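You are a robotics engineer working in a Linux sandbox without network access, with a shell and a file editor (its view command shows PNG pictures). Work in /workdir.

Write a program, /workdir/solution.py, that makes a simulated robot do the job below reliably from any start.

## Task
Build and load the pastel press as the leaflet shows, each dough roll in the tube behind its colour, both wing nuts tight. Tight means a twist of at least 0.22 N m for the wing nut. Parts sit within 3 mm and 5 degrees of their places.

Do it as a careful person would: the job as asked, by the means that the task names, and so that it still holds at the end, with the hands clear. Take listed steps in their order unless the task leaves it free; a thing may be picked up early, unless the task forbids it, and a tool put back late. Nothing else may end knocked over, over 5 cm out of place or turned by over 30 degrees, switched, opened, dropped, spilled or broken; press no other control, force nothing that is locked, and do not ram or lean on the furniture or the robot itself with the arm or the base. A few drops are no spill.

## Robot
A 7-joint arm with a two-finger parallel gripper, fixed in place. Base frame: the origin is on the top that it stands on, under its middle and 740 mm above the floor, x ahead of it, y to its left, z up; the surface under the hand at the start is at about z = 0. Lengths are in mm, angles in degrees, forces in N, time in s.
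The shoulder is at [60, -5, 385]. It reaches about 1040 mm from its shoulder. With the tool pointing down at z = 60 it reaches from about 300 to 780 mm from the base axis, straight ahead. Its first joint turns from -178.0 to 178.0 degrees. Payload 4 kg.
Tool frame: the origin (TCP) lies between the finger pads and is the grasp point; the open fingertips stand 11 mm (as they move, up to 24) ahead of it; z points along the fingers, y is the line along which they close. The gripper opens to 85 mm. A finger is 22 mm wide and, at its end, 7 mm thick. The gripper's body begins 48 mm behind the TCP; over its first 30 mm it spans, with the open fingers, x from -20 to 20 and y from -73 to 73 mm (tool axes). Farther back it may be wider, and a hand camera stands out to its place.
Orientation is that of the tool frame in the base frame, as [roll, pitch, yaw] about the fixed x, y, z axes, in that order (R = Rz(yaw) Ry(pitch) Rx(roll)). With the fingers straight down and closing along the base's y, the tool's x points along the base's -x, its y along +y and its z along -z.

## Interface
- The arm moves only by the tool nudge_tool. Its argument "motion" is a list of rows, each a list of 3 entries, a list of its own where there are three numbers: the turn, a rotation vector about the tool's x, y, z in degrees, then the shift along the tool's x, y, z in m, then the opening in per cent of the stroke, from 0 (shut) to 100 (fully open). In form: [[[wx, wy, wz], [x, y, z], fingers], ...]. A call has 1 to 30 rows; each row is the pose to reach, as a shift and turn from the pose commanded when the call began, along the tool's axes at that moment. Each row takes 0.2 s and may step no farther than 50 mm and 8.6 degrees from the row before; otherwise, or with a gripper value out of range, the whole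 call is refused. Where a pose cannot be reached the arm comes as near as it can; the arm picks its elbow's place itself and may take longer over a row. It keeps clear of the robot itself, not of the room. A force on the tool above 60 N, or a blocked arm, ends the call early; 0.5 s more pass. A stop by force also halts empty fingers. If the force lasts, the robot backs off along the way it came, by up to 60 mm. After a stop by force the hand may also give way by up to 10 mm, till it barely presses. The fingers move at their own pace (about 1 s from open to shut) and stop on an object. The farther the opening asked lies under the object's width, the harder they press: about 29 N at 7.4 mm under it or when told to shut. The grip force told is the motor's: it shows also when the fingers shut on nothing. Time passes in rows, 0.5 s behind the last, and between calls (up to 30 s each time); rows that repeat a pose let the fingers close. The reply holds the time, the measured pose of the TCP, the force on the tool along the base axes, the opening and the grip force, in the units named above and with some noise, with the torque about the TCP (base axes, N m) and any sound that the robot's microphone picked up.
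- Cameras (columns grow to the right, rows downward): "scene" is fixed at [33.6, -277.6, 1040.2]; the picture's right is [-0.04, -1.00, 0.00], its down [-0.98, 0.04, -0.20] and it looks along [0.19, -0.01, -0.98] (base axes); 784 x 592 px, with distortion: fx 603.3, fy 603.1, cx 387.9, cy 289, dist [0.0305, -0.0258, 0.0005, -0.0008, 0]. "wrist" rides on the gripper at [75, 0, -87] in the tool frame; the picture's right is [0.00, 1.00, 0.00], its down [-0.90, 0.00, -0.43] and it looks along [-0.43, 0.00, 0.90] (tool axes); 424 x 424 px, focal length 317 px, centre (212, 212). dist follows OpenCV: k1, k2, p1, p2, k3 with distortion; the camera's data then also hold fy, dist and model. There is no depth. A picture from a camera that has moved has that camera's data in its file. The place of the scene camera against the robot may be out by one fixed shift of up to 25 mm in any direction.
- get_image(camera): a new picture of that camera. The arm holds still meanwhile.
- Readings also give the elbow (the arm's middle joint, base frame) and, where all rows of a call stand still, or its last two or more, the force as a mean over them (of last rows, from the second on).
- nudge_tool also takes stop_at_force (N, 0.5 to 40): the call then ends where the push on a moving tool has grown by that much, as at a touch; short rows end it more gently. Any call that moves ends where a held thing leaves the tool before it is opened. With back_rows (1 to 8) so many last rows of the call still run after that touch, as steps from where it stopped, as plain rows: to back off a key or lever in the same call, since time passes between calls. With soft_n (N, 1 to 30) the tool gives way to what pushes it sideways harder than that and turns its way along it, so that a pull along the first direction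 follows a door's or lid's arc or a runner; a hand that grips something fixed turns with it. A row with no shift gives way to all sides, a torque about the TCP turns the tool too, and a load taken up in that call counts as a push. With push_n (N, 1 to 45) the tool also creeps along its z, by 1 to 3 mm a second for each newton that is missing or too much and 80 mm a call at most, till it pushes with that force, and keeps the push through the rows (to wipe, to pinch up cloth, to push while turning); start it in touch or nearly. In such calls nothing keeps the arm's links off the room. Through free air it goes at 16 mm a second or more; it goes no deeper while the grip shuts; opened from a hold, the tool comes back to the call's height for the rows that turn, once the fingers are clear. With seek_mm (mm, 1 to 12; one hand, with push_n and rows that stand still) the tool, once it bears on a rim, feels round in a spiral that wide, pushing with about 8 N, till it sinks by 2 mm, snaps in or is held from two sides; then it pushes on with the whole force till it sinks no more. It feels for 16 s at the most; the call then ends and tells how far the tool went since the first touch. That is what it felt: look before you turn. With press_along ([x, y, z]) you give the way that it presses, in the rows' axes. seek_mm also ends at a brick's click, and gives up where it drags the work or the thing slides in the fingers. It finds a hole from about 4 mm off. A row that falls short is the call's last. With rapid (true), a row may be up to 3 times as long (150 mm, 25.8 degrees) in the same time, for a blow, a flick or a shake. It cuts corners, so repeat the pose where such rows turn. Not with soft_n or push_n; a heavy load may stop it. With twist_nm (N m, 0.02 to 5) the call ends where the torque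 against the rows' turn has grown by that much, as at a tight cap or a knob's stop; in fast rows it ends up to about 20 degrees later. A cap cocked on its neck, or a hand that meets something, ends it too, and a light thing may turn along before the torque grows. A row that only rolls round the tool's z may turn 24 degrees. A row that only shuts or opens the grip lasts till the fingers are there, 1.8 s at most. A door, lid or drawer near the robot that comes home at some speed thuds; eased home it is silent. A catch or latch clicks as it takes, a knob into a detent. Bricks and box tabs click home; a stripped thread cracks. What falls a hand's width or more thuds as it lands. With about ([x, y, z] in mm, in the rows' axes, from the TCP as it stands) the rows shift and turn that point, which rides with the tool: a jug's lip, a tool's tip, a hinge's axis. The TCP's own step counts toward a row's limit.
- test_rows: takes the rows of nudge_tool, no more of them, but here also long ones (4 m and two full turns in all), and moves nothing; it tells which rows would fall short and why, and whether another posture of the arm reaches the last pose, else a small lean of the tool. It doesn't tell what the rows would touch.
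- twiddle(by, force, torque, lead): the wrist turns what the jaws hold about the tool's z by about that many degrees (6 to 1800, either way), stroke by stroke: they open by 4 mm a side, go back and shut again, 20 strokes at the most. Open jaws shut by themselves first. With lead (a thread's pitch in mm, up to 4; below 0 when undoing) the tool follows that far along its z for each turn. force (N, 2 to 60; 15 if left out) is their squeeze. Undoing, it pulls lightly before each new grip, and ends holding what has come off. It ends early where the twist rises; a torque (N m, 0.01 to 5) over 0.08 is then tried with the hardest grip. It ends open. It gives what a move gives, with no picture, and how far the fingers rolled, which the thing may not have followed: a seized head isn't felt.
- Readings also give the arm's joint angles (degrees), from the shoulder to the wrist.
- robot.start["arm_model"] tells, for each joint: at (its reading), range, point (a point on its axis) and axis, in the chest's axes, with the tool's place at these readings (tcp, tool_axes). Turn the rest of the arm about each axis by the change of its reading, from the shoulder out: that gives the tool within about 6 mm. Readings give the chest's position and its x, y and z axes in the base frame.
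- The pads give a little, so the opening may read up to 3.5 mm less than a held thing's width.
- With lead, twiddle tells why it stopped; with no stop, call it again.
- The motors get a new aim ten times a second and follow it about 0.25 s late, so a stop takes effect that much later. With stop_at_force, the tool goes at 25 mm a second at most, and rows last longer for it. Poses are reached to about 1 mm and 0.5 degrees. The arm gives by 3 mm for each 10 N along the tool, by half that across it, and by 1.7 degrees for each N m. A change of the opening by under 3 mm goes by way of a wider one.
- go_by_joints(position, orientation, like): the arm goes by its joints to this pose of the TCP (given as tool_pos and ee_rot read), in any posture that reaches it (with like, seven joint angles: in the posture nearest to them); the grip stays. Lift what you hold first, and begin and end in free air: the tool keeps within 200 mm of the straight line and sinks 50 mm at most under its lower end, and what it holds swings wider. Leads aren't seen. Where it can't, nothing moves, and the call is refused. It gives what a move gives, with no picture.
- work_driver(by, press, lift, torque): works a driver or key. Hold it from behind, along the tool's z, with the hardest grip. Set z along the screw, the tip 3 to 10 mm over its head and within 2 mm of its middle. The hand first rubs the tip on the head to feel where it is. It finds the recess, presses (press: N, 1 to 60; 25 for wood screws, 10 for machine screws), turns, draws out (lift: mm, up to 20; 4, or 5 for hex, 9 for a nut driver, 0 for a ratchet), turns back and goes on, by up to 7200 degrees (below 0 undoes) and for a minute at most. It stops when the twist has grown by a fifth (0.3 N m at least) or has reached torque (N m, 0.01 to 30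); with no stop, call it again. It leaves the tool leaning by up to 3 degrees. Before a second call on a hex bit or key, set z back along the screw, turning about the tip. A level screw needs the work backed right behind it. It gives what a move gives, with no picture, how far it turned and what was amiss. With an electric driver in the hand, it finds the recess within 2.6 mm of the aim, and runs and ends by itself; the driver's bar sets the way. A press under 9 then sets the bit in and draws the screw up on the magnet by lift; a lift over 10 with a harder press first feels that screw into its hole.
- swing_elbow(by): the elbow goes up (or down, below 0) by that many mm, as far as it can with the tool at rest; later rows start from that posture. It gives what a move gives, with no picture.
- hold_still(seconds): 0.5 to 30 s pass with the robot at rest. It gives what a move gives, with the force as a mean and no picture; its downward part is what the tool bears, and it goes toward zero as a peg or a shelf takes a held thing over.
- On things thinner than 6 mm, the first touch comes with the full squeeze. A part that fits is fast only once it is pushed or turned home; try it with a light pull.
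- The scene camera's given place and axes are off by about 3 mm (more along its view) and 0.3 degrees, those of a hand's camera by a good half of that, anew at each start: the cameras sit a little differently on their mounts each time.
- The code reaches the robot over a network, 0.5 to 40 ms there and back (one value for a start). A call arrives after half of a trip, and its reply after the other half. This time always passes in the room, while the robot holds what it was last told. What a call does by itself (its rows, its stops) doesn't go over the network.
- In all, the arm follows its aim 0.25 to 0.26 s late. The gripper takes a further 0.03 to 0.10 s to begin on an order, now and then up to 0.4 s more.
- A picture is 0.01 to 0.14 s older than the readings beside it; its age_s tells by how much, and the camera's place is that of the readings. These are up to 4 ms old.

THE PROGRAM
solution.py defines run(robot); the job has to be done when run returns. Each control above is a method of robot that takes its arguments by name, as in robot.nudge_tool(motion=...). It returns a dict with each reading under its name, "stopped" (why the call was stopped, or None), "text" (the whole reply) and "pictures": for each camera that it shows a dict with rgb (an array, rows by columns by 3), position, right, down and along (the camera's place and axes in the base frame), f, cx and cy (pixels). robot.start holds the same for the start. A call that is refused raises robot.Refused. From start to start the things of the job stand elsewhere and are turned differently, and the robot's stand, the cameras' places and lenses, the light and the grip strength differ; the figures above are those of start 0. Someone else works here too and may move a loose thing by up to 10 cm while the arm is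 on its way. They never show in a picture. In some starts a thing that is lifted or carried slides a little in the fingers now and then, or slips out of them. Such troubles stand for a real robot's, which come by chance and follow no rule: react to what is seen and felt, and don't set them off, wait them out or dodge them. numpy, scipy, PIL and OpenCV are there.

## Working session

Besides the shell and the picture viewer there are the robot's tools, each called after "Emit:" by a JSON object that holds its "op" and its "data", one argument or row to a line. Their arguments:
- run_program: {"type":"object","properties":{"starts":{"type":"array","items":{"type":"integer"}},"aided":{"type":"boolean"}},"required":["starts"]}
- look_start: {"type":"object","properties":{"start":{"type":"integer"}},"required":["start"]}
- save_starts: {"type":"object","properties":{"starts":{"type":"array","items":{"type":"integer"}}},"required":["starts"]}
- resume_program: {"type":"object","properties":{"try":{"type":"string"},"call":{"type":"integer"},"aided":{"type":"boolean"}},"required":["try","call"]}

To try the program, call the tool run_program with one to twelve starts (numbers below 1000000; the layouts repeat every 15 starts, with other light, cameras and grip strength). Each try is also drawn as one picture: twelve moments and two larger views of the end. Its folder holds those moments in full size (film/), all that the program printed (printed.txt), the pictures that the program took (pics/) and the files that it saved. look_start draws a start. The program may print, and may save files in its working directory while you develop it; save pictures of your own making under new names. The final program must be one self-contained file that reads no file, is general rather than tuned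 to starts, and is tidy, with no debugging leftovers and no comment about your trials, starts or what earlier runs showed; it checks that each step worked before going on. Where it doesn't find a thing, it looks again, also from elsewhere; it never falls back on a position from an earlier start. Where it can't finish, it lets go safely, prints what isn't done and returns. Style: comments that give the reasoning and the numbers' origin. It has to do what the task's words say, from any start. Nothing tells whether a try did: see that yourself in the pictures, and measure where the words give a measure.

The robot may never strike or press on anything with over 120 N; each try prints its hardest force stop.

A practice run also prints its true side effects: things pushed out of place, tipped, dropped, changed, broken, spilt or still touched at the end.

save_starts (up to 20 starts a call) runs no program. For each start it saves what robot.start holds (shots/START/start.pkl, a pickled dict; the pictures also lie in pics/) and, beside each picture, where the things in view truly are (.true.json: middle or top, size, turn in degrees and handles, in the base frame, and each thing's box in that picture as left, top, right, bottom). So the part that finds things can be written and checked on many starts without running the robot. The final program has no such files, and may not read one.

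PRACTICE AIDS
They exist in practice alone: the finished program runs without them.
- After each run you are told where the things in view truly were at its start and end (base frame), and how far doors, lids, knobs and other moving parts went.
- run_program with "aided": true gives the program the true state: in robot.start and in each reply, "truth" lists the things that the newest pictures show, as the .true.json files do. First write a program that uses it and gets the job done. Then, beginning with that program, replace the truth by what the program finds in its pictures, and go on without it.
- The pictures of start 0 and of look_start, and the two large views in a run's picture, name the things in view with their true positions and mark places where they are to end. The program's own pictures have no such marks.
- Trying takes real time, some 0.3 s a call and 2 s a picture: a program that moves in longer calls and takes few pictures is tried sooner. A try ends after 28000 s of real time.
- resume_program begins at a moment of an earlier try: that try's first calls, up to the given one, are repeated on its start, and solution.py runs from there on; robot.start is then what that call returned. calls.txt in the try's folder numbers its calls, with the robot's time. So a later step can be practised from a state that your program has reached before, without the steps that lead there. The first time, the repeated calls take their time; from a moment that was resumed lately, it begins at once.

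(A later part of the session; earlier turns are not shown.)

Emit:
{"op": "run_program", "data": {
  "starts": [45,50,52,55,58,59,47,53,56,51],
  "aided": true
}}

```text
start 45: the program ran to its end; ended at 65 s after 20 calls; force stops 0; side effects: none; picture: runs/017_start45/film.png
truly, at the start (base frame, mm): pastel press base middle [150.0, -217.0, 76.0], turned -156.0 degrees; plaster slab middle [182.0, 0.0, 16.0], turned -90.0 degrees; mould block middle [262.0, 5.0, 19.0], turned -90.0 degrees; pressure bar middle [332.0, 0.0, 16.0], turned -90.0 degrees; mould tube middle [300.0, -427.0, 36.0], turned -90.0 degrees; yellow dough roll middle [184.0, -531.0, 27.0], turned -90.0 degrees; ram middle [-5.0, -313.0, 20.0], turned 93.0 degrees; mould tube middle [300.0, -479.0, 36.0], turned -90.0 degrees; blue dough roll middle [184.0, -427.0, 27.0], turned -90.0 degrees; ram middle [112.0, -503.0, 20.0], turned -40.0 degrees; mould tube middle [300.0, -531.0, 36.0], turned -90.0 degrees; brown dough roll middle [184.0, -583.0, 27.0], turned -90.0 degrees; ram middle [412.0, -504.0, 20.0], turned -103.0 degrees; mould tube middle [300.0, -583.0, 36.0], turned -90.0 degrees; white dough roll middle [184.0, -479.0, 27.0], turned -90.0 degrees; ram middle [267.0, -661.0, 20.0], turned -126.0 degrees
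truly, at the end (base frame, mm): pastel press base middle [150.0, -217.0, 76.0], turned -156.0 degrees; plaster slab middle [182.0, 0.0, 16.0], turned -90.0 degrees; mould block middle [262.0, 5.0, 19.0], turned -90.0 degrees; pressure bar middle [332.0, 0.0, 16.0], turned -90.0 degrees; mould tube middle [300.0, -427.0, 36.0], turned -90.0 degrees; yellow dough roll middle [184.0, -531.0, 27.0], turned -90.0 degrees; ram middle [-5.0, -313.0, 20.0], turned 93.0 degrees; mould tube middle [300.0, -479.0, 36.0], turned -90.0 degrees; blue dough roll middle [184.0, -427.0, 27.0], turned -90.0 degrees; ram middle [112.0, -503.0, 20.0], turned -40.0 degrees; mould tube middle [300.0, -531.0, 36.0], turned -90.0 degrees; brown dough roll middle [184.0, -583.0, 27.0], turned -90.0 degrees; ram middle [412.0, -504.0, 20.0], turned -103.0 degrees; mould tube middle [300.0, -583.0, 36.0], turned -90.0 degrees; white dough roll middle [184.0, -479.0, 27.0], turned -90.0 degrees; ram middle [267.0, -661.0, 20.0], turned -126.0 degrees
Not done: all parts, tightening the wing nuts.
t
    colours = self.scout.read_chips(self.scout.survey())
                                    ~~~~~~~~~~~~~~~~~^^
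  File "solution.py", line 1588, in survey
    close = self.calibrate(views)
  File "solution.py", line 1661, in calibrate
    spreads = [self.finder.rested(thing)[1] for thing in large]
               ~~~~~~~~~~~~~~~~~~^^^^^^^
  File "solution.py", line 1194, in rested
    rest = min((rest for rest, _ in STANCES[thing.model]), key=lambda R: abs(R[2, 2] - thing.T[2, 2]))
                                    ~~~~~~~^^^^^^^^^^^^^
KeyError: <<run_path>.Model object at 0x7f0aee1d65d0>

start 50: the program ran to its end; ended at 71 s after 23 calls; force stops 0; side effects: none; picture: runs/017_start50/film.png
truly, at the start (base frame, mm): pastel press base middle [331.0, -204.0, 74.0], turned -14.0 degrees; plaster slab middle [199.0, 58.0, 16.0], turned -45.0 degrees; mould block middle [252.0, 118.0, 19.0], turned -45.0 degrees; pressure bar middle [303.0, 197.0, 16.0], turned -29.0 degrees; mould tube middle [585.0, -161.0, 36.0], turned -45.0 degrees; yellow dough roll middle [576.0, -316.0, 27.0], turned -45.0 degrees; ram middle [526.0, -444.0, 20.0], turned -52.0 degrees; mould tube middle [622.0, -197.0, 36.0], turned -45.0 degrees; blue dough roll middle [503.0, -243.0, 27.0], turned -45.0 degrees; ram middle [564.0, -400.0, 20.0], turned -139.0 degrees; mould tube middle [658.0, -234.0, 36.0], turned -45.0 degrees; brown dough roll middle [613.0, -353.0, 27.0], turned -45.0 degrees; ram middle [651.0, -129.0, 28.0], turned -46.0 degrees; mould tube middle [695.0, -271.0, 36.0], turned -45.0 degrees; white dough roll middle [540.0, -279.0, 27.0], turned -45.0 degrees; ram middle [773.0, -155.0, 20.0], turned -99.0 degrees
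truly, at the end (base frame, mm): pastel press base middle [331.0, -204.0, 74.0], turned -14.0 degrees; plaster slab middle [199.0, 58.0, 16.0], turned -45.0 degrees; mould block middle [252.0, 118.0, 19.0], turned -45.0 degrees; pressure bar middle [303.0, 197.0, 16.0], turned -29.0 degrees; yellow dough roll middle [576.0, -316.0, 27.0], turned -45.0 degrees; ram middle [526.0, -444.0, 20.0], turned -52.0 degrees; mould tube middle [622.0, -197.0, 36.0], turned -45.0 degrees; blue dough roll middle [503.0, -243.0, 27.0], turned -45.0 degrees; ram middle [564.0, -400.0, 20.0], turned -139.0 degrees; mould tube middle [658.0, -234.0, 36.0], turned -45.0 degrees; brown dough roll middle [613.0, -353.0, 27.0], turned -45.0 degrees; mould tube middle [695.0, -271.0, 36.0], turned -45.0 degrees; white dough roll middle [540.0, -279.0, 27.0], turned -45.0 degrees; wing nut middle [443.0, 19.0, 20.0], turned -65.0 degrees; press board middle [433.0, -62.0, 9.0], turned -45.0 degrees; press leaflet middle [689.0, 65.0, 133.0], turned -41.0 degrees
Not done: all parts, tightening the wing nuts.
t
    colours = self.scout.read_chips(self.scout.survey())
                                    ~~~~~~~~~~~~~~~~~^^
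  File "solution.py", line 1588, in survey
    close = self.calibrate(views)
  File "solution.py", line 1661, in calibrate
    spreads = [self.finder.rested(thing)[1] for thing in large]
               ~~~~~~~~~~~~~~~~~~^^^^^^^
  File "solution.py", line 1194, in rested
    rest = min((rest for rest, _ in STANCES[thing.model]), key=lambda R: abs(R[2, 2] - thing.T[2, 2]))
                                    ~~~~~~~^^^^^^^^^^^^^
KeyError: <<run_path>.Model object at 0x7fd937bfe5d0>

start 52: the program ran to its end; ended at 75 s after 21 calls; force stops 0; side effects: none; picture: runs/017_start52/film.png
truly, at the start (base frame, mm): pastel press base middle [350.0, 217.0, 78.0], turned 0.0 degrees; plaster slab middle [312.0, 73.0, 8.0], turned -19.0 degrees; mould block middle [95.0, 262.0, 19.0], turned 0.0 degrees; pressure bar middle [100.0, 332.0, 16.0], turned 0.0 degrees; mould tube middle [527.0, 300.0, 36.0], turned 0.0 degrees; yellow dough roll middle [631.0, 184.0, 27.0], turned 0.0 degrees; ram middle [593.0, 443.0, 20.0], turned -24.0 degrees; mould tube middle [579.0, 300.0, 36.0], turned 0.0 degrees; blue dough roll middle [527.0, 184.0, 27.0], turned 0.0 degrees; ram middle [552.0, 391.0, 20.0], turned 67.0 degrees; mould tube middle [631.0, 300.0, 36.0], turned 0.0 degrees; brown dough roll middle [683.0, 184.0, 27.0], turned 0.0 degrees; ram middle [666.0, 113.0, 10.0], turned -2.0 degrees; mould tube middle [683.0, 300.0, 36.0], turned 0.0 degrees; white dough roll middle [579.0, 184.0, 27.0], turned 0.0 degrees; ram middle [786.0, 143.0, 20.0], turned -23.0 degrees
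truly, at the end (base frame, mm): pastel press base middle [350.0, 217.0, 78.0], turned 0.0 degrees; plaster slab middle [312.0, 73.0, 8.0], turned -19.0 degrees; mould block middle [95.0, 262.0, 19.0], turned 0.0 degrees; pressure bar middle [100.0, 332.0, 16.0], turned 0.0 degrees; mould tube middle [527.0, 300.0, 36.0], turned 0.0 degrees; yellow dough roll middle [631.0, 184.0, 27.0], turned 0.0 degrees; ram middle [593.0, 443.0, 20.0], turned -24.0 degrees; mould tube middle [579.0, 300.0, 36.0], turned 0.0 degrees; blue dough roll middle [527.0, 184.0, 27.0], turned 0.0 degrees; ram middle [552.0, 391.0, 20.0], turned 67.0 degrees; mould tube middle [631.0, 300.0, 36.0], turned 0.0 degrees; brown dough roll middle [683.0, 184.0, 27.0], turned 0.0 degrees; ram middle [666.0, 113.0, 10.0], turned -2.0 degrees; mould tube middle [683.0, 300.0, 36.0], turned 0.0 degrees; white dough roll middle [579.0, 184.0, 27.0], turned 0.0 degrees; ram middle [786.0, 143.0, 20.0], turned -23.0 degrees
Not done: all parts, tightening the wing nuts.
t
    colours = self.scout.read_chips(self.scout.survey())
                                    ~~~~~~~~~~~~~~~~~^^
  File "solution.py", line 1588, in survey
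    close = self.calibrate(views)
  File "solution.py", line 1661, in calibrate
    spreads = [self.finder.rested(thing)[1] for thing in large]
               ~~~~~~~~~~~~~~~~~~^^^^^^^
  File "solution.py", line 1194, in rested
    rest = min((rest for rest, _ in STANCES[thing.model]), key=lambda R: abs(R[2, 2] - thing.T[2, 2]))
                                    ~~~~~~~^^^^^^^^^^^^^
KeyError: <<run_path>.Model object at 0x7fcda94365d0>

start 55: the program ran to its end; ended at 78 s after 23 calls; force stops 0; side effects: none; picture: runs/017_start55/film.png
truly, at the start (base frame, mm): pastel press base middle [367.0, 129.0, 75.0], turned -85.0 degrees; plaster slab middle [242.0, 162.0, 16.0], turned -83.0 degrees; mould block middle [89.0, 272.0, 19.0], turned -2.0 degrees; pressure bar middle [96.0, 341.0, 16.0], turned -2.0 degrees; mould tube middle [522.0, 294.0, 36.0], turned -2.0 degrees; yellow dough roll middle [622.0, 174.0, 27.0], turned -2.0 degrees; ram middle [239.0, 317.0, 28.0], turned 127.0 degrees; mould tube middle [574.0, 292.0, 36.0], turned -2.0 degrees; blue dough roll middle [518.0, 178.0, 27.0], turned -2.0 degrees; ram middle [501.0, 88.0, 20.0], turned 140.0 degrees; mould tube middle [626.0, 290.0, 36.0], turned -2.0 degrees; brown dough roll middle [674.0, 173.0, 27.0], turned -2.0 degrees; ram middle [468.0, 365.0, 28.0], turned -170.0 degrees; mould tube middle [678.0, 289.0, 36.0], turned -2.0 degrees; white dough roll middle [570.0, 176.0, 27.0], turned -2.0 degrees; ram middle [632.0, 12.0, 20.0], turned 103.0 degrees
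truly, at the end (base frame, mm): pastel press base middle [367.0, 129.0, 75.0], turned -85.0 degrees; plaster slab middle [242.0, 162.0, 16.0], turned -83.0 degrees; mould block middle [89.0, 272.0, 19.0], turned -2.0 degrees; pressure bar middle [96.0, 341.0, 16.0], turned -2.0 degrees; mould tube middle [522.0, 294.0, 36.0], turned -2.0 degrees; yellow dough roll middle [622.0, 174.0, 27.0], turned -2.0 degrees; ram middle [239.0, 317.0, 28.0], turned 127.0 degrees; mould tube middle [574.0, 292.0, 36.0], turned -2.0 degrees; blue dough roll middle [518.0, 178.0, 27.0], turned -2.0 degrees; ram middle [501.0, 88.0, 20.0], turned 140.0 degrees; mould tube middle [626.0, 290.0, 36.0], turned -2.0 degrees; brown dough roll middle [674.0, 173.0, 27.0], turned -2.0 degrees; ram middle [468.0, 365.0, 28.0], turned -170.0 degrees; mould tube middle [678.0, 289.0, 36.0], turned -2.0 degrees; white dough roll middle [570.0, 176.0, 27.0], turned -2.0 degrees; ram middle [632.0, 12.0, 20.0], turned 103.0 degrees
Not done: all parts, tightening the wing nuts.
t
    colours = self.scout.read_chips(self.scout.survey())
                                    ~~~~~~~~~~~~~~~~~^^
  File "solution.py", line 1588, in survey
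    close = self.calibrate(views)
  File "solution.py", line 1661, in calibrate
    spreads = [self.finder.rested(thing)[1] for thing in large]
               ~~~~~~~~~~~~~~~~~~^^^^^^^
  File "solution.py", line 1194, in rested
    rest = min((rest for rest, _ in STANCES[thing.model]), key=lambda R: abs(R[2, 2] - thing.T[2, 2]))
                                    ~~~~~~~^^^^^^^^^^^^^
KeyError: <<run_path>.Model object at 0x7f92ccbde5d0>

start 58: the program ran to its end; ended at 67 s after 21 calls; force stops 0; side effects: none; picture: runs/017_start58/film.png
truly, at the start (base frame, mm): pastel press base middle [144.0, -292.0, 76.0], turned 0.0 degrees; plaster slab middle [176.0, -89.0, 16.0], turned -89.0 degrees; mould block middle [256.0, -83.0, 19.0], turned -89.0 degrees; pressure bar middle [342.0, -68.0, 16.0], turned -77.0 degrees; mould tube middle [298.0, -514.0, 36.0], turned -89.0 degrees; yellow dough roll middle [183.0, -619.0, 27.0], turned -89.0 degrees; ram middle [326.0, -459.0, 28.0], turned -128.0 degrees; mould tube middle [298.0, -566.0, 36.0], turned -89.0 degrees; blue dough roll middle [182.0, -515.0, 27.0], turned -89.0 degrees; ram middle [336.0, -650.0, 28.0], turned -165.0 degrees; mould tube middle [299.0, -618.0, 36.0], turned -89.0 degrees; brown dough roll middle [183.0, -671.0, 27.0], turned -89.0 degrees; ram middle [198.0, -715.0, 28.0], turned -154.0 degrees; mould tube middle [299.0, -670.0, 36.0], turned -89.0 degrees; white dough roll middle [182.0, -567.0, 27.0], turned -89.0 degrees; ram middle [394.0, -498.0, 20.0], turned 169.0 degrees
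truly, at the end (base frame, mm): pastel press base middle [144.0, -292.0, 76.0], turned 0.0 degrees; plaster slab middle [176.0, -89.0, 16.0], turned -89.0 degrees; mould block middle [256.0, -83.0, 19.0], turned -89.0 degrees; pressure bar middle [342.0, -68.0, 16.0], turned -77.0 degrees; mould tube middle [298.0, -514.0, 36.0], turned -89.0 degrees; yellow dough roll middle [183.0, -619.0, 27.0], turned -89.0 degrees; ram middle [326.0, -459.0, 28.0], turned -128.0 degrees; mould tube middle [298.0, -566.0, 36.0], turned -89.0 degrees; blue dough roll middle [182.0, -515.0, 27.0], turned -89.0 degrees; ram middle [336.0, -650.0, 28.0], turned -165.0 degrees; mould tube middle [299.0, -618.0, 36.0], turned -89.0 degrees; brown dough roll middle [183.0, -671.0, 27.0], turned -89.0 degrees; ram middle [198.0, -715.0, 28.0], turned -154.0 degrees; mould tube middle [299.0, -670.0, 36.0], turned -89.0 degrees; white dough roll middle [182.0, -567.0, 27.0], turned -89.0 degrees; ram middle [394.0, -498.0, 20.0], turned 169.0 degrees
Not done: all parts, tightening the wing nuts.
t
    colours = self.scout.read_chips(self.scout.survey())
                                    ~~~~~~~~~~~~~~~~~^^
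  File "solution.py", line 1588, in survey
    close = self.calibrate(views)
  File "solution.py", line 1661, in calibrate
    spreads = [self.finder.rested(thing)[1] for thing in large]
               ~~~~~~~~~~~~~~~~~~^^^^^^^
  File "solution.py", line 1194, in rested
    rest = min((rest for rest, _ in STANCES[thing.model]), key=lambda R: abs(R[2, 2] - thing.T[2, 2]))
                                    ~~~~~~~^^^^^^^^^^^^^
KeyError: <<run_path>.Model object at 0x7f3ae71da5d0>

start 59: the program ran to its end; ended at 66 s after 21 calls; force stops 0; side effects: none; picture: runs/017_start59/film.png
truly, at the start (base frame, mm): pastel press base middle [312.0, -62.0, 77.0], turned 50.0 degrees; plaster slab middle [164.0, 93.0, 16.0], turned -45.0 degrees; mould block middle [274.0, 272.0, 17.0], turned -45.0 degrees; pressure bar middle [270.0, 199.0, 16.0], turned -45.0 degrees; mould tube middle [549.0, -125.0, 36.0], turned -45.0 degrees; yellow dough roll middle [541.0, -281.0, 27.0], turned -45.0 degrees; ram middle [537.0, 24.0, 20.0], turned 10.0 degrees; mould tube middle [586.0, -162.0, 36.0], turned -45.0 degrees; blue dough roll middle [467.0, -207.0, 27.0], turned -45.0 degrees; ram middle [371.0, -215.0, 20.0], turned 129.0 degrees; mould tube middle [623.0, -199.0, 36.0], turned -45.0 degrees; brown dough roll middle [578.0, -318.0, 27.0], turned -45.0 degrees; ram middle [609.0, -64.0, 20.0], turned -47.0 degrees; mould tube middle [660.0, -235.0, 36.0], turned -45.0 degrees; white dough roll middle [504.0, -244.0, 27.0], turned -45.0 degrees; ram middle [517.0, -451.0, 20.0], turned 128.0 degrees
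truly, at the end (base frame, mm): pastel press base middle [312.0, -62.0, 77.0], turned 50.0 degrees; plaster slab middle [164.0, 93.0, 16.0], turned -45.0 degrees; mould block middle [274.0, 272.0, 17.0], turned -45.0 degrees; pressure bar middle [270.0, 199.0, 16.0], turned -45.0 degrees; mould tube middle [549.0, -125.0, 36.0], turned -45.0 degrees; yellow dough roll middle [541.0, -281.0, 27.0], turned -45.0 degrees; ram middle [537.0, 24.0, 20.0], turned 10.0 degrees; mould tube middle [586.0, -162.0, 36.0], turned -45.0 degrees; blue dough roll middle [467.0, -207.0, 27.0], turned -45.0 degrees; ram middle [371.0, -215.0, 20.0], turned 129.0 degrees; mould tube middle [623.0, -199.0, 36.0], turned -45.0 degrees; brown dough roll middle [578.0, -318.0, 27.0], turned -45.0 degrees; ram middle [609.0, -64.0, 20.0], turned -47.0 degrees; mould tube middle [660.0, -235.0, 36.0], turned -45.0 degrees; white dough roll middle [504.0, -244.0, 27.0], turned -45.0 degrees; ram middle [517.0, -451.0, 20.0], turned 128.0 degrees
Not done: all parts, tightening the wing nuts.
t
    colours = self.scout.read_chips(self.scout.survey())
                                    ~~~~~~~~~~~~~~~~~^^
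  File "solution.py", line 1588, in survey
    close = self.calibrate(views)
  File "solution.py", line 1661, in calibrate
    spreads = [self.finder.rested(thing)[1] for thing in large]
               ~~~~~~~~~~~~~~~~~~^^^^^^^
  File "solution.py", line 1194, in rested
    rest = min((rest for rest, _ in STANCES[thing.model]), key=lambda R: abs(R[2, 2] - thing.T[2, 2]))
                                    ~~~~~~~^^^^^^^^^^^^^
KeyError: <<run_path>.Model object at 0x7f476121e5d0>

start 47: the program ran to its end; ended at 68 s after 21 calls; force stops 0; side effects: none; picture: runs/017_start47/film.png
truly, at the start (base frame, mm): pastel press base middle [401.0, -94.0, 78.0], turned -45.0 degrees; plaster slab middle [199.0, 58.0, 16.0], turned -45.0 degrees; mould block middle [252.0, 118.0, 19.0], turned -45.0 degrees; pressure bar middle [279.0, 232.0, 16.0], turned 132.0 degrees; mould tube middle [585.0, -161.0, 36.0], turned -45.0 degrees; yellow dough roll middle [576.0, -316.0, 27.0], turned -45.0 degrees; ram middle [299.0, -259.0, 20.0], turned 112.0 degrees; mould tube middle [622.0, -197.0, 36.0], turned -45.0 degrees; blue dough roll middle [503.0, -243.0, 27.0], turned -45.0 degrees; ram middle [504.0, -42.0, 28.0], turned -77.0 degrees; mould tube middle [658.0, -234.0, 36.0], turned -45.0 degrees; brown dough roll middle [613.0, -353.0, 27.0], turned -45.0 degrees; ram middle [266.0, -186.0, 20.0], turned 82.0 degrees; mould tube middle [695.0, -271.0, 36.0], turned -45.0 degrees; white dough roll middle [540.0, -279.0, 27.0], turned -45.0 degrees; ram middle [555.0, -136.0, 28.0], turned -150.0 degrees
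truly, at the end (base frame, mm): pastel press base middle [401.0, -94.0, 78.0], turned -45.0 degrees; plaster slab middle [199.0, 58.0, 16.0], turned -45.0 degrees; mould block middle [252.0, 118.0, 19.0], turned -45.0 degrees; pressure bar middle [279.0, 232.0, 16.0], turned 132.0 degrees; mould tube middle [585.0, -161.0, 36.0], turned -45.0 degrees; yellow dough roll middle [576.0, -316.0, 27.0], turned -45.0 degrees; ram middle [299.0, -259.0, 20.0], turned 112.0 degrees; mould tube middle [622.0, -197.0, 36.0], turned -45.0 degrees; blue dough roll middle [503.0, -243.0, 27.0], turned -45.0 degrees; ram middle [504.0, -42.0, 28.0], turned -77.0 degrees; mould tube middle [658.0, -234.0, 36.0], turned -45.0 degrees; brown dough roll middle [613.0, -353.0, 27.0], turned -45.0 degrees; ram middle [266.0, -186.0, 20.0], turned 82.0 degrees; mould tube middle [695.0, -271.0, 36.0], turned -45.0 degrees; white dough roll middle [540.0, -279.0, 27.0], turned -45.0 degrees; ram middle [555.0, -136.0, 28.0], turned -150.0 degrees
Not done: all parts, tightening the wing nuts.
t
    colours = self.scout.read_chips(self.scout.survey())
                                    ~~~~~~~~~~~~~~~~~^^
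  File "solution.py", line 1588, in survey
    close = self.calibrate(views)
  File "solution.py", line 1661, in calibrate
    spreads = [self.finder.rested(thing)[1] for thing in large]
               ~~~~~~~~~~~~~~~~~~^^^^^^^
  File "solution.py", line 1194, in rested
    rest = min((rest for rest, _ in STANCES[thing.model]), key=lambda R: abs(R[2, 2] - thing.T[2, 2]))
                                    ~~~~~~~^^^^^^^^^^^^^
KeyError: <<run_path>.Model object at 0x7f93195fe5d0>

start 53: the program ran to its end; ended at 65 s after 20 calls; force stops 0; side effects: none; picture: runs/017_start53/film.png
truly, at the start (base frame, mm): pastel press base middle [520.0, -91.0, 74.0], turned -77.0 degrees; plaster slab middle [700.0, -182.0, 16.0], turned 180.0 degrees; mould block middle [705.0, -262.0, 19.0], turned 180.0 degrees; pressure bar middle [700.0, -332.0, 16.0], turned 180.0 degrees; mould tube middle [273.0, -300.0, 36.0], turned 180.0 degrees; yellow dough roll middle [169.0, -184.0, 27.0], turned 180.0 degrees; ram middle [308.0, -261.0, 28.0], turned -15.0 degrees; mould tube middle [221.0, -300.0, 36.0], turned 180.0 degrees; blue dough roll middle [273.0, -184.0, 27.0], turned 180.0 degrees; mould tube middle [169.0, -300.0, 36.0], turned 180.0 degrees; brown dough roll middle [117.0, -184.0, 27.0], turned 180.0 degrees; ram middle [73.0, -249.0, 28.0], turned -130.0 degrees; mould tube middle [117.0, -300.0, 36.0], turned 180.0 degrees; white dough roll middle [221.0, -184.0, 27.0], turned 180.0 degrees; ram middle [309.0, -348.0, 28.0], turned 48.0 degrees; wing nut middle [532.0, -315.0, 20.0], turned -113.0 degrees
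truly, at the end (base frame, mm): pastel press base middle [520.0, -91.0, 74.0], turned -77.0 degrees; plaster slab middle [700.0, -182.0, 16.0], turned 180.0 degrees; mould block middle [705.0, -262.0, 19.0], turned 180.0 degrees; pressure bar middle [700.0, -332.0, 16.0], turned 180.0 degrees; mould tube middle [273.0, -300.0, 36.0], turned 180.0 degrees; ram middle [308.0, -261.0, 28.0], turned -15.0 degrees; mould tube middle [221.0, -300.0, 36.0], turned 180.0 degrees; ram middle [261.0, -391.0, 20.0], turned 42.0 degrees; mould tube middle [169.0, -300.0, 36.0], turned 180.0 degrees; ram middle [73.0, -249.0, 28.0], turned -130.0 degrees; mould tube middle [117.0, -300.0, 36.0], turned 180.0 degrees; ram middle [309.0, -348.0, 28.0], turned 48.0 degrees; wing nut middle [532.0, -315.0, 20.0], turned -113.0 degrees; wing nut middle [372.0, -325.0, 20.0], turned 151.0 degrees; press board middle [450.0, -262.0, 9.0], turned 180.0 degrees
Not done: all parts, tightening the wing nuts.
t
    colours = self.scout.read_chips(self.scout.survey())
                                    ~~~~~~~~~~~~~~~~~^^
  File "solution.py", line 1588, in survey
    close = self.calibrate(views)
  File "solution.py", line 1661, in calibrate
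    spreads = [self.finder.rested(thing)[1] for thing in large]
               ~~~~~~~~~~~~~~~~~~^^^^^^^
  File "solution.py", line 1194, in rested
    rest = min((rest for rest, _ in STANCES[thing.model]), key=lambda R: abs(R[2, 2] - thing.T[2, 2]))
                                    ~~~~~~~^^^^^^^^^^^^^
KeyError: <<run_path>.Model object at 0x7f9fa23da5d0>

start 56: the program ran to its end; ended at 70 s after 22 calls; force stops 0; side effects: none; picture: runs/017_start56/film.png
truly, at the start (base frame, mm): pastel press base middle [164.0, -297.0, 77.0], turned -6.0 degrees; plaster slab middle [182.0, -100.0, 16.0], turned -90.0 degrees; mould block middle [262.0, -95.0, 19.0], turned -90.0 degrees; pressure bar middle [354.0, -5.0, 16.0], turned -95.0 degrees; mould tube middle [300.0, -527.0, 36.0], turned -90.0 degrees; yellow dough roll middle [184.0, -631.0, 27.0], turned -90.0 degrees; ram middle [108.0, -398.0, 20.0], turned -112.0 degrees; mould tube middle [300.0, -579.0, 36.0], turned -90.0 degrees; blue dough roll middle [184.0, -527.0, 27.0], turned -90.0 degrees; ram middle [371.0, -658.0, 28.0], turned 94.0 degrees; mould tube middle [300.0, -631.0, 36.0], turned -90.0 degrees; brown dough roll middle [184.0, -683.0, 27.0], turned -90.0 degrees; ram middle [20.0, -701.0, 20.0], turned 46.0 degrees; mould tube middle [300.0, -683.0, 36.0], turned -90.0 degrees; white dough roll middle [184.0, -579.0, 27.0], turned -90.0 degrees; ram middle [134.0, -496.0, 20.0], turned -176.0 degrees
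truly, at the end (base frame, mm): pastel press base middle [164.0, -297.0, 77.0], turned -6.0 degrees; plaster slab middle [182.0, -100.0, 16.0], turned -90.0 degrees; mould block middle [262.0, -95.0, 19.0], turned -90.0 degrees; pressure bar middle [354.0, -5.0, 16.0], turned -95.0 degrees; mould tube middle [300.0, -527.0, 36.0], turned -90.0 degrees; yellow dough roll middle [184.0, -631.0, 27.0], turned -90.0 degrees; ram middle [108.0, -398.0, 20.0], turned -112.0 degrees; mould tube middle [300.0, -579.0, 36.0], turned -90.0 degrees; blue dough roll middle [184.0, -527.0, 27.0], turned -90.0 degrees; ram middle [371.0, -658.0, 28.0], turned 94.0 degrees; mould tube middle [300.0, -631.0, 36.0], turned -90.0 degrees; brown dough roll middle [184.0, -683.0, 27.0], turned -90.0 degrees; ram middle [20.0, -701.0, 20.0], turned 46.0 degrees; mould tube middle [300.0, -683.0, 36.0], turned -90.0 degrees; white dough roll middle [184.0, -579.0, 27.0], turned -90.0 degrees; ram middle [134.0, -496.0, 20.0], turned -176.0 degrees
Not done: all parts, tightening the wing nuts.
t
    colours = self.scout.read_chips(self.scout.survey())
                                    ~~~~~~~~~~~~~~~~~^^
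  File "solution.py", line 1588, in survey
    close = self.calibrate(views)
  File "solution.py", line 1661, in calibrate
    spreads = [self.finder.rested(thing)[1] for thing in large]
               ~~~~~~~~~~~~~~~~~~^^^^^^^
  File "solution.py", line 1194, in rested
    rest = min((rest for rest, _ in STANCES[thing.model]), key=lambda R: abs(R[2, 2] - thing.T[2, 2]))
                                    ~~~~~~~^^^^^^^^^^^^^
KeyError: <<run_path>.Model object at 0x7f054d3ce5d0>

start 51: the program ran to its end; ended at 83 s after 25 calls; force stops 0; side effects: none; picture: runs/017_start51/film.png
truly, at the start (base frame, mm): pastel press base middle [354.0, 154.0, 76.0], turned -77.0 degrees; plaster slab middle [197.0, 134.0, 15.0], turned -90.0 degrees; mould block middle [95.0, 262.0, 19.0], turned 0.0 degrees; pressure bar middle [100.0, 332.0, 16.0], turned 0.0 degrees; mould tube middle [527.0, 300.0, 36.0], turned 0.0 degrees; yellow dough roll middle [631.0, 184.0, 27.0], turned 0.0 degrees; ram middle [236.0, 356.0, 28.0], turned 81.0 degrees; mould tube middle [579.0, 300.0, 36.0], turned 0.0 degrees; blue dough roll middle [527.0, 184.0, 27.0], turned 0.0 degrees; ram middle [628.0, 128.0, 20.0], turned 33.0 degrees; mould tube middle [631.0, 300.0, 36.0], turned 0.0 degrees; brown dough roll middle [683.0, 184.0, 27.0], turned 0.0 degrees; ram middle [555.0, 124.0, 10.0], turned 8.0 degrees; mould tube middle [683.0, 300.0, 36.0], turned 0.0 degrees; white dough roll middle [579.0, 184.0, 27.0], turned 0.0 degrees; ram middle [722.0, 346.0, 28.0], turned -111.0 degrees
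truly, at the end (base frame, mm): pastel press base middle [354.0, 154.0, 76.0], turned -77.0 degrees; plaster slab middle [197.0, 134.0, 15.0], turned -90.0 degrees; mould block middle [95.0, 262.0, 19.0], turned 0.0 degrees; pressure bar middle [100.0, 332.0, 16.0], turned 0.0 degrees; mould tube middle [527.0, 300.0, 36.0], turned 0.0 degrees; yellow dough roll middle [631.0, 184.0, 27.0], turned 0.0 degrees; mould tube middle [579.0, 300.0, 36.0], turned 0.0 degrees; blue dough roll middle [527.0, 184.0, 27.0], turned 0.0 degrees; ram middle [628.0, 128.0, 20.0], turned 33.0 degrees; mould tube middle [631.0, 300.0, 36.0], turned 0.0 degrees; brown dough roll middle [683.0, 184.0, 27.0], turned 0.0 degrees; ram middle [555.0, 124.0, 10.0], turned 8.0 degrees; mould tube middle [683.0, 300.0, 36.0], turned 0.0 degrees; white dough roll middle [579.0, 184.0, 27.0], turned 0.0 degrees; ram middle [722.0, 346.0, 28.0], turned -111.0 degrees; wing nut middle [319.0, 331.0, 20.0], turned -119.0 degrees
Not done: all parts, tightening the wing nuts.
t
    colours = self.scout.read_chips(self.scout.survey())
                                    ~~~~~~~~~~~~~~~~~^^
  File "solution.py", line 1588, in survey
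    close = self.calibrate(views)
  File "solution.py", line 1661, in calibrate
    spreads = [self.finder.rested(thing)[1] for thing in large]
               ~~~~~~~~~~~~~~~~~~^^^^^^^
  File "solution.py", line 1194, in rested
    rest = min((rest for rest, _ in STANCES[thing.model]), key=lambda R: abs(R[2, 2] - thing.T[2, 2]))
                                    ~~~~~~~^^^^^^^^^^^^^
KeyError: <<run_path>.Model object at 0x7fd9ed66a5d0>
```

```bash
cd /workdir && cat dev/replay.py dev/state.py; python3 -c "import pyflakes" ; grep -n "rack" src/*.py | grep -v "^src/20" | cut -c1-170
```

```text
# replay.py run : runs the try's own program on its logged replies; reports each 'no free way'
import sys,pickle,glob,numpy as np
np.set_printoptions(precision=1,suppress=True,linewidth=200)
d=glob.glob('/workdir/runs/'+sys.argv[1])[0]; last=int(sys.argv[2])
src=open(d+'/solution.py').read().split('# ---- development only')[0]
G={'__name__':'sol'}; exec(compile(src,'sol','exec'),G)
G.update(note=lambda *a:None,show=lambda *a:None,truly=lambda t:'',wrong=lambda t:False,desc=lambda T:'')
f=open(d+'/log.pkl','rb')
class R:
    class Refused(Exception): pass
    def __init__(s): s.start=pickle.load(f)[3]; s.n=0; s.next=None
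    def __getattr__(s,name):
        def g(**kw):
            s.n+=1
            if s.n>last: raise SystemExit
            s.next=s.next or pickle.load(f)
            if s.next[0]>s.n: raise R.Refused('x')
            n,nm,k,r=s.next; s.next=None; assert nm==name,(n,nm,name); return r
        return g
r=R(); way=G['Room'].way
def w(self,A,B,load,step):
    res=way(self,A,B,load,step)
    if res is None:
        k=self.kinematics; print(r.n,'A',A[:3,3],k.joints(A),'slack %.0f'%k.slack(A),'B',B[:3,3],k.joints(B))
        for level in G['SAFE_LEVEL']+np.array([0,60,120]):
            up,down=self.way_up(A,load,level),self.way_up(B,load,level); hit=[]
            if up and down:
                P=self.swing(up[-1],down[-1],25); keep=self.fixed; things=self.things; self.things=[]
                for i,s in enumerate(keep):
                    self.fixed=[s]
                    if not self.clear(P,load,8): hit.append((i,[j for j,p in enumerate(P) if not self.clear([p],load,8)][::3],len(P)))
                self.fixed=keep; self.things=things
            print('  ',level,bool(up),bool(down),hit,flush=True)
    return res
G['Room'].way=w
G['Job'](r).do()
import sys; sys.path.insert(0,'/workdir/dev')
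from f1 import *
import lib
class FakeRobot:
    def __init__(s,st): s.start=st
BY={m.name:m for m in (BOARD,RACK,BASE,SLAB,BLOCK,BAR,TUBE,ROLL,RAM,NUT)}
def job_for(n):
    d=glob.glob(f'runs/00[89]_start{n}')[0]; st,views,truth=load(d)
    job=Job(FakeRobot(st)); room=job.room; f=f'dev/cache/{n}.pkl'
    try:
        B,things=L(f); room.set_board(B)
        room.things+=[Thing(BY[m],T,c) for m,T,c in things if m!='rack']
        room.press=[t for t in room.things if t.model is BASE]
    except FileNotFoundError:
        room.set_board(find_board(views)); job.scout.take_stock(views,0.45); job.scout.take_stock(views,0.3)
        pickle.dump((room.board.T,[(t.model.name,t.T,t.colour) for t in room.things if t is not room.board]),open(f,'wb'))
    room.set_clutter(Clutter(views,room))
    return job
if __name__=='__main__':
    for n in sys.argv[1:]: print(n,[(m.name,c) for m,c in job_for(n).scout.missing()])
src/30_vision.py:10:    "rack": ((3.8, 6.0), (0.16, 0.3), (-0.42, -0.24)),
src/30_vision.py:24:WOODS = ("board", "rack", "walnut")
src/55_room.py:64:        self.board = self.rack = self.clutter = None
src/55_room.py:69:        self.board, self.rack = Thing(BOARD, T), Thing(RACK, T @ RACK_PLACE)
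src/55_room.py:70:        self.things, self.press = [self.board, self.rack], []
src/55_room.py:83:        return [t for t in self.things if t not in (self.board, self.rack, *self.press)]
src/55_room.py:108:    def in_rack(self, thing):
src/55_room.py:109:        """Whether the thing stands in one of the rack's holes, which go right through."""
src/55_room.py:112:        x, y, _ = np.abs(apply(inverse(self.rack.T), thing.middle))
src/55_room.py:115:    def rack_top(self, thing):
src/55_room.py:116:        return self.rack.solids() if self.in_rack(thing) else []
src/60_finding.py:129:        return STAND + self.room.solids(thing, self.room.board, self.room.rack)
src/60_finding.py:143:        return low, np.full(len(low), BOARD_TOP) if self.room.in_rack(thing) else self.room.levels(low, thing)
src/60_finding.py:180:            thing.T = fit(views, thing.model, T, spread, others + self.room.rack_top(thing), stage)
src/60_finding.py:185:        edges = support(views, thing.model, thing.T, others + self.room.rack_top(thing))[0]
src/60_finding.py:199:        # Whichever way a small part rests on the table, board or rack, one of these heights cuts it.
src/60_finding.py:204:            holes = [self.room.rack.T @ shift(x, RACK_ROWS[model.name], -BOARD_TOP) for x in RACK_COLUMNS]
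src/60_finding.py:242:            # A chance likeness seldom falls on one of the rack's holes, but an empty one is as black as a ram.
src/60_finding.py:243:            found.append((score * (1.7 if model is not RAM and self.room.in_rack(thing) else 1), thing))
src/65_hand.py:135:        hiding = [] if lifted else self.room.rack_top(thing)
src/70_looking.py:4:# Looking: where to hold the camera, and keeping track of where the things are.
src/70_looking.py:166:        solids = STAND + self.room.solids(self.room.board, self.room.rack)
src/70_looking.py:223:        others = STAND + room.solids(room.board, room.rack, self.hand.held, *room.press)
src/70_looking.py:236:        others = STAND + riders + room.solids(room.board, room.rack, self.hand.held, *room.press)
src/75_gripping.py:8:LIFT = 28.0             # takes any part clear of the rack, or of what it leans onTraceback (most recent call last):
  File "<string>", line 1, in <module>
    import pyflakes
ModuleNotFoundError: No module named 'pyflakes'
```

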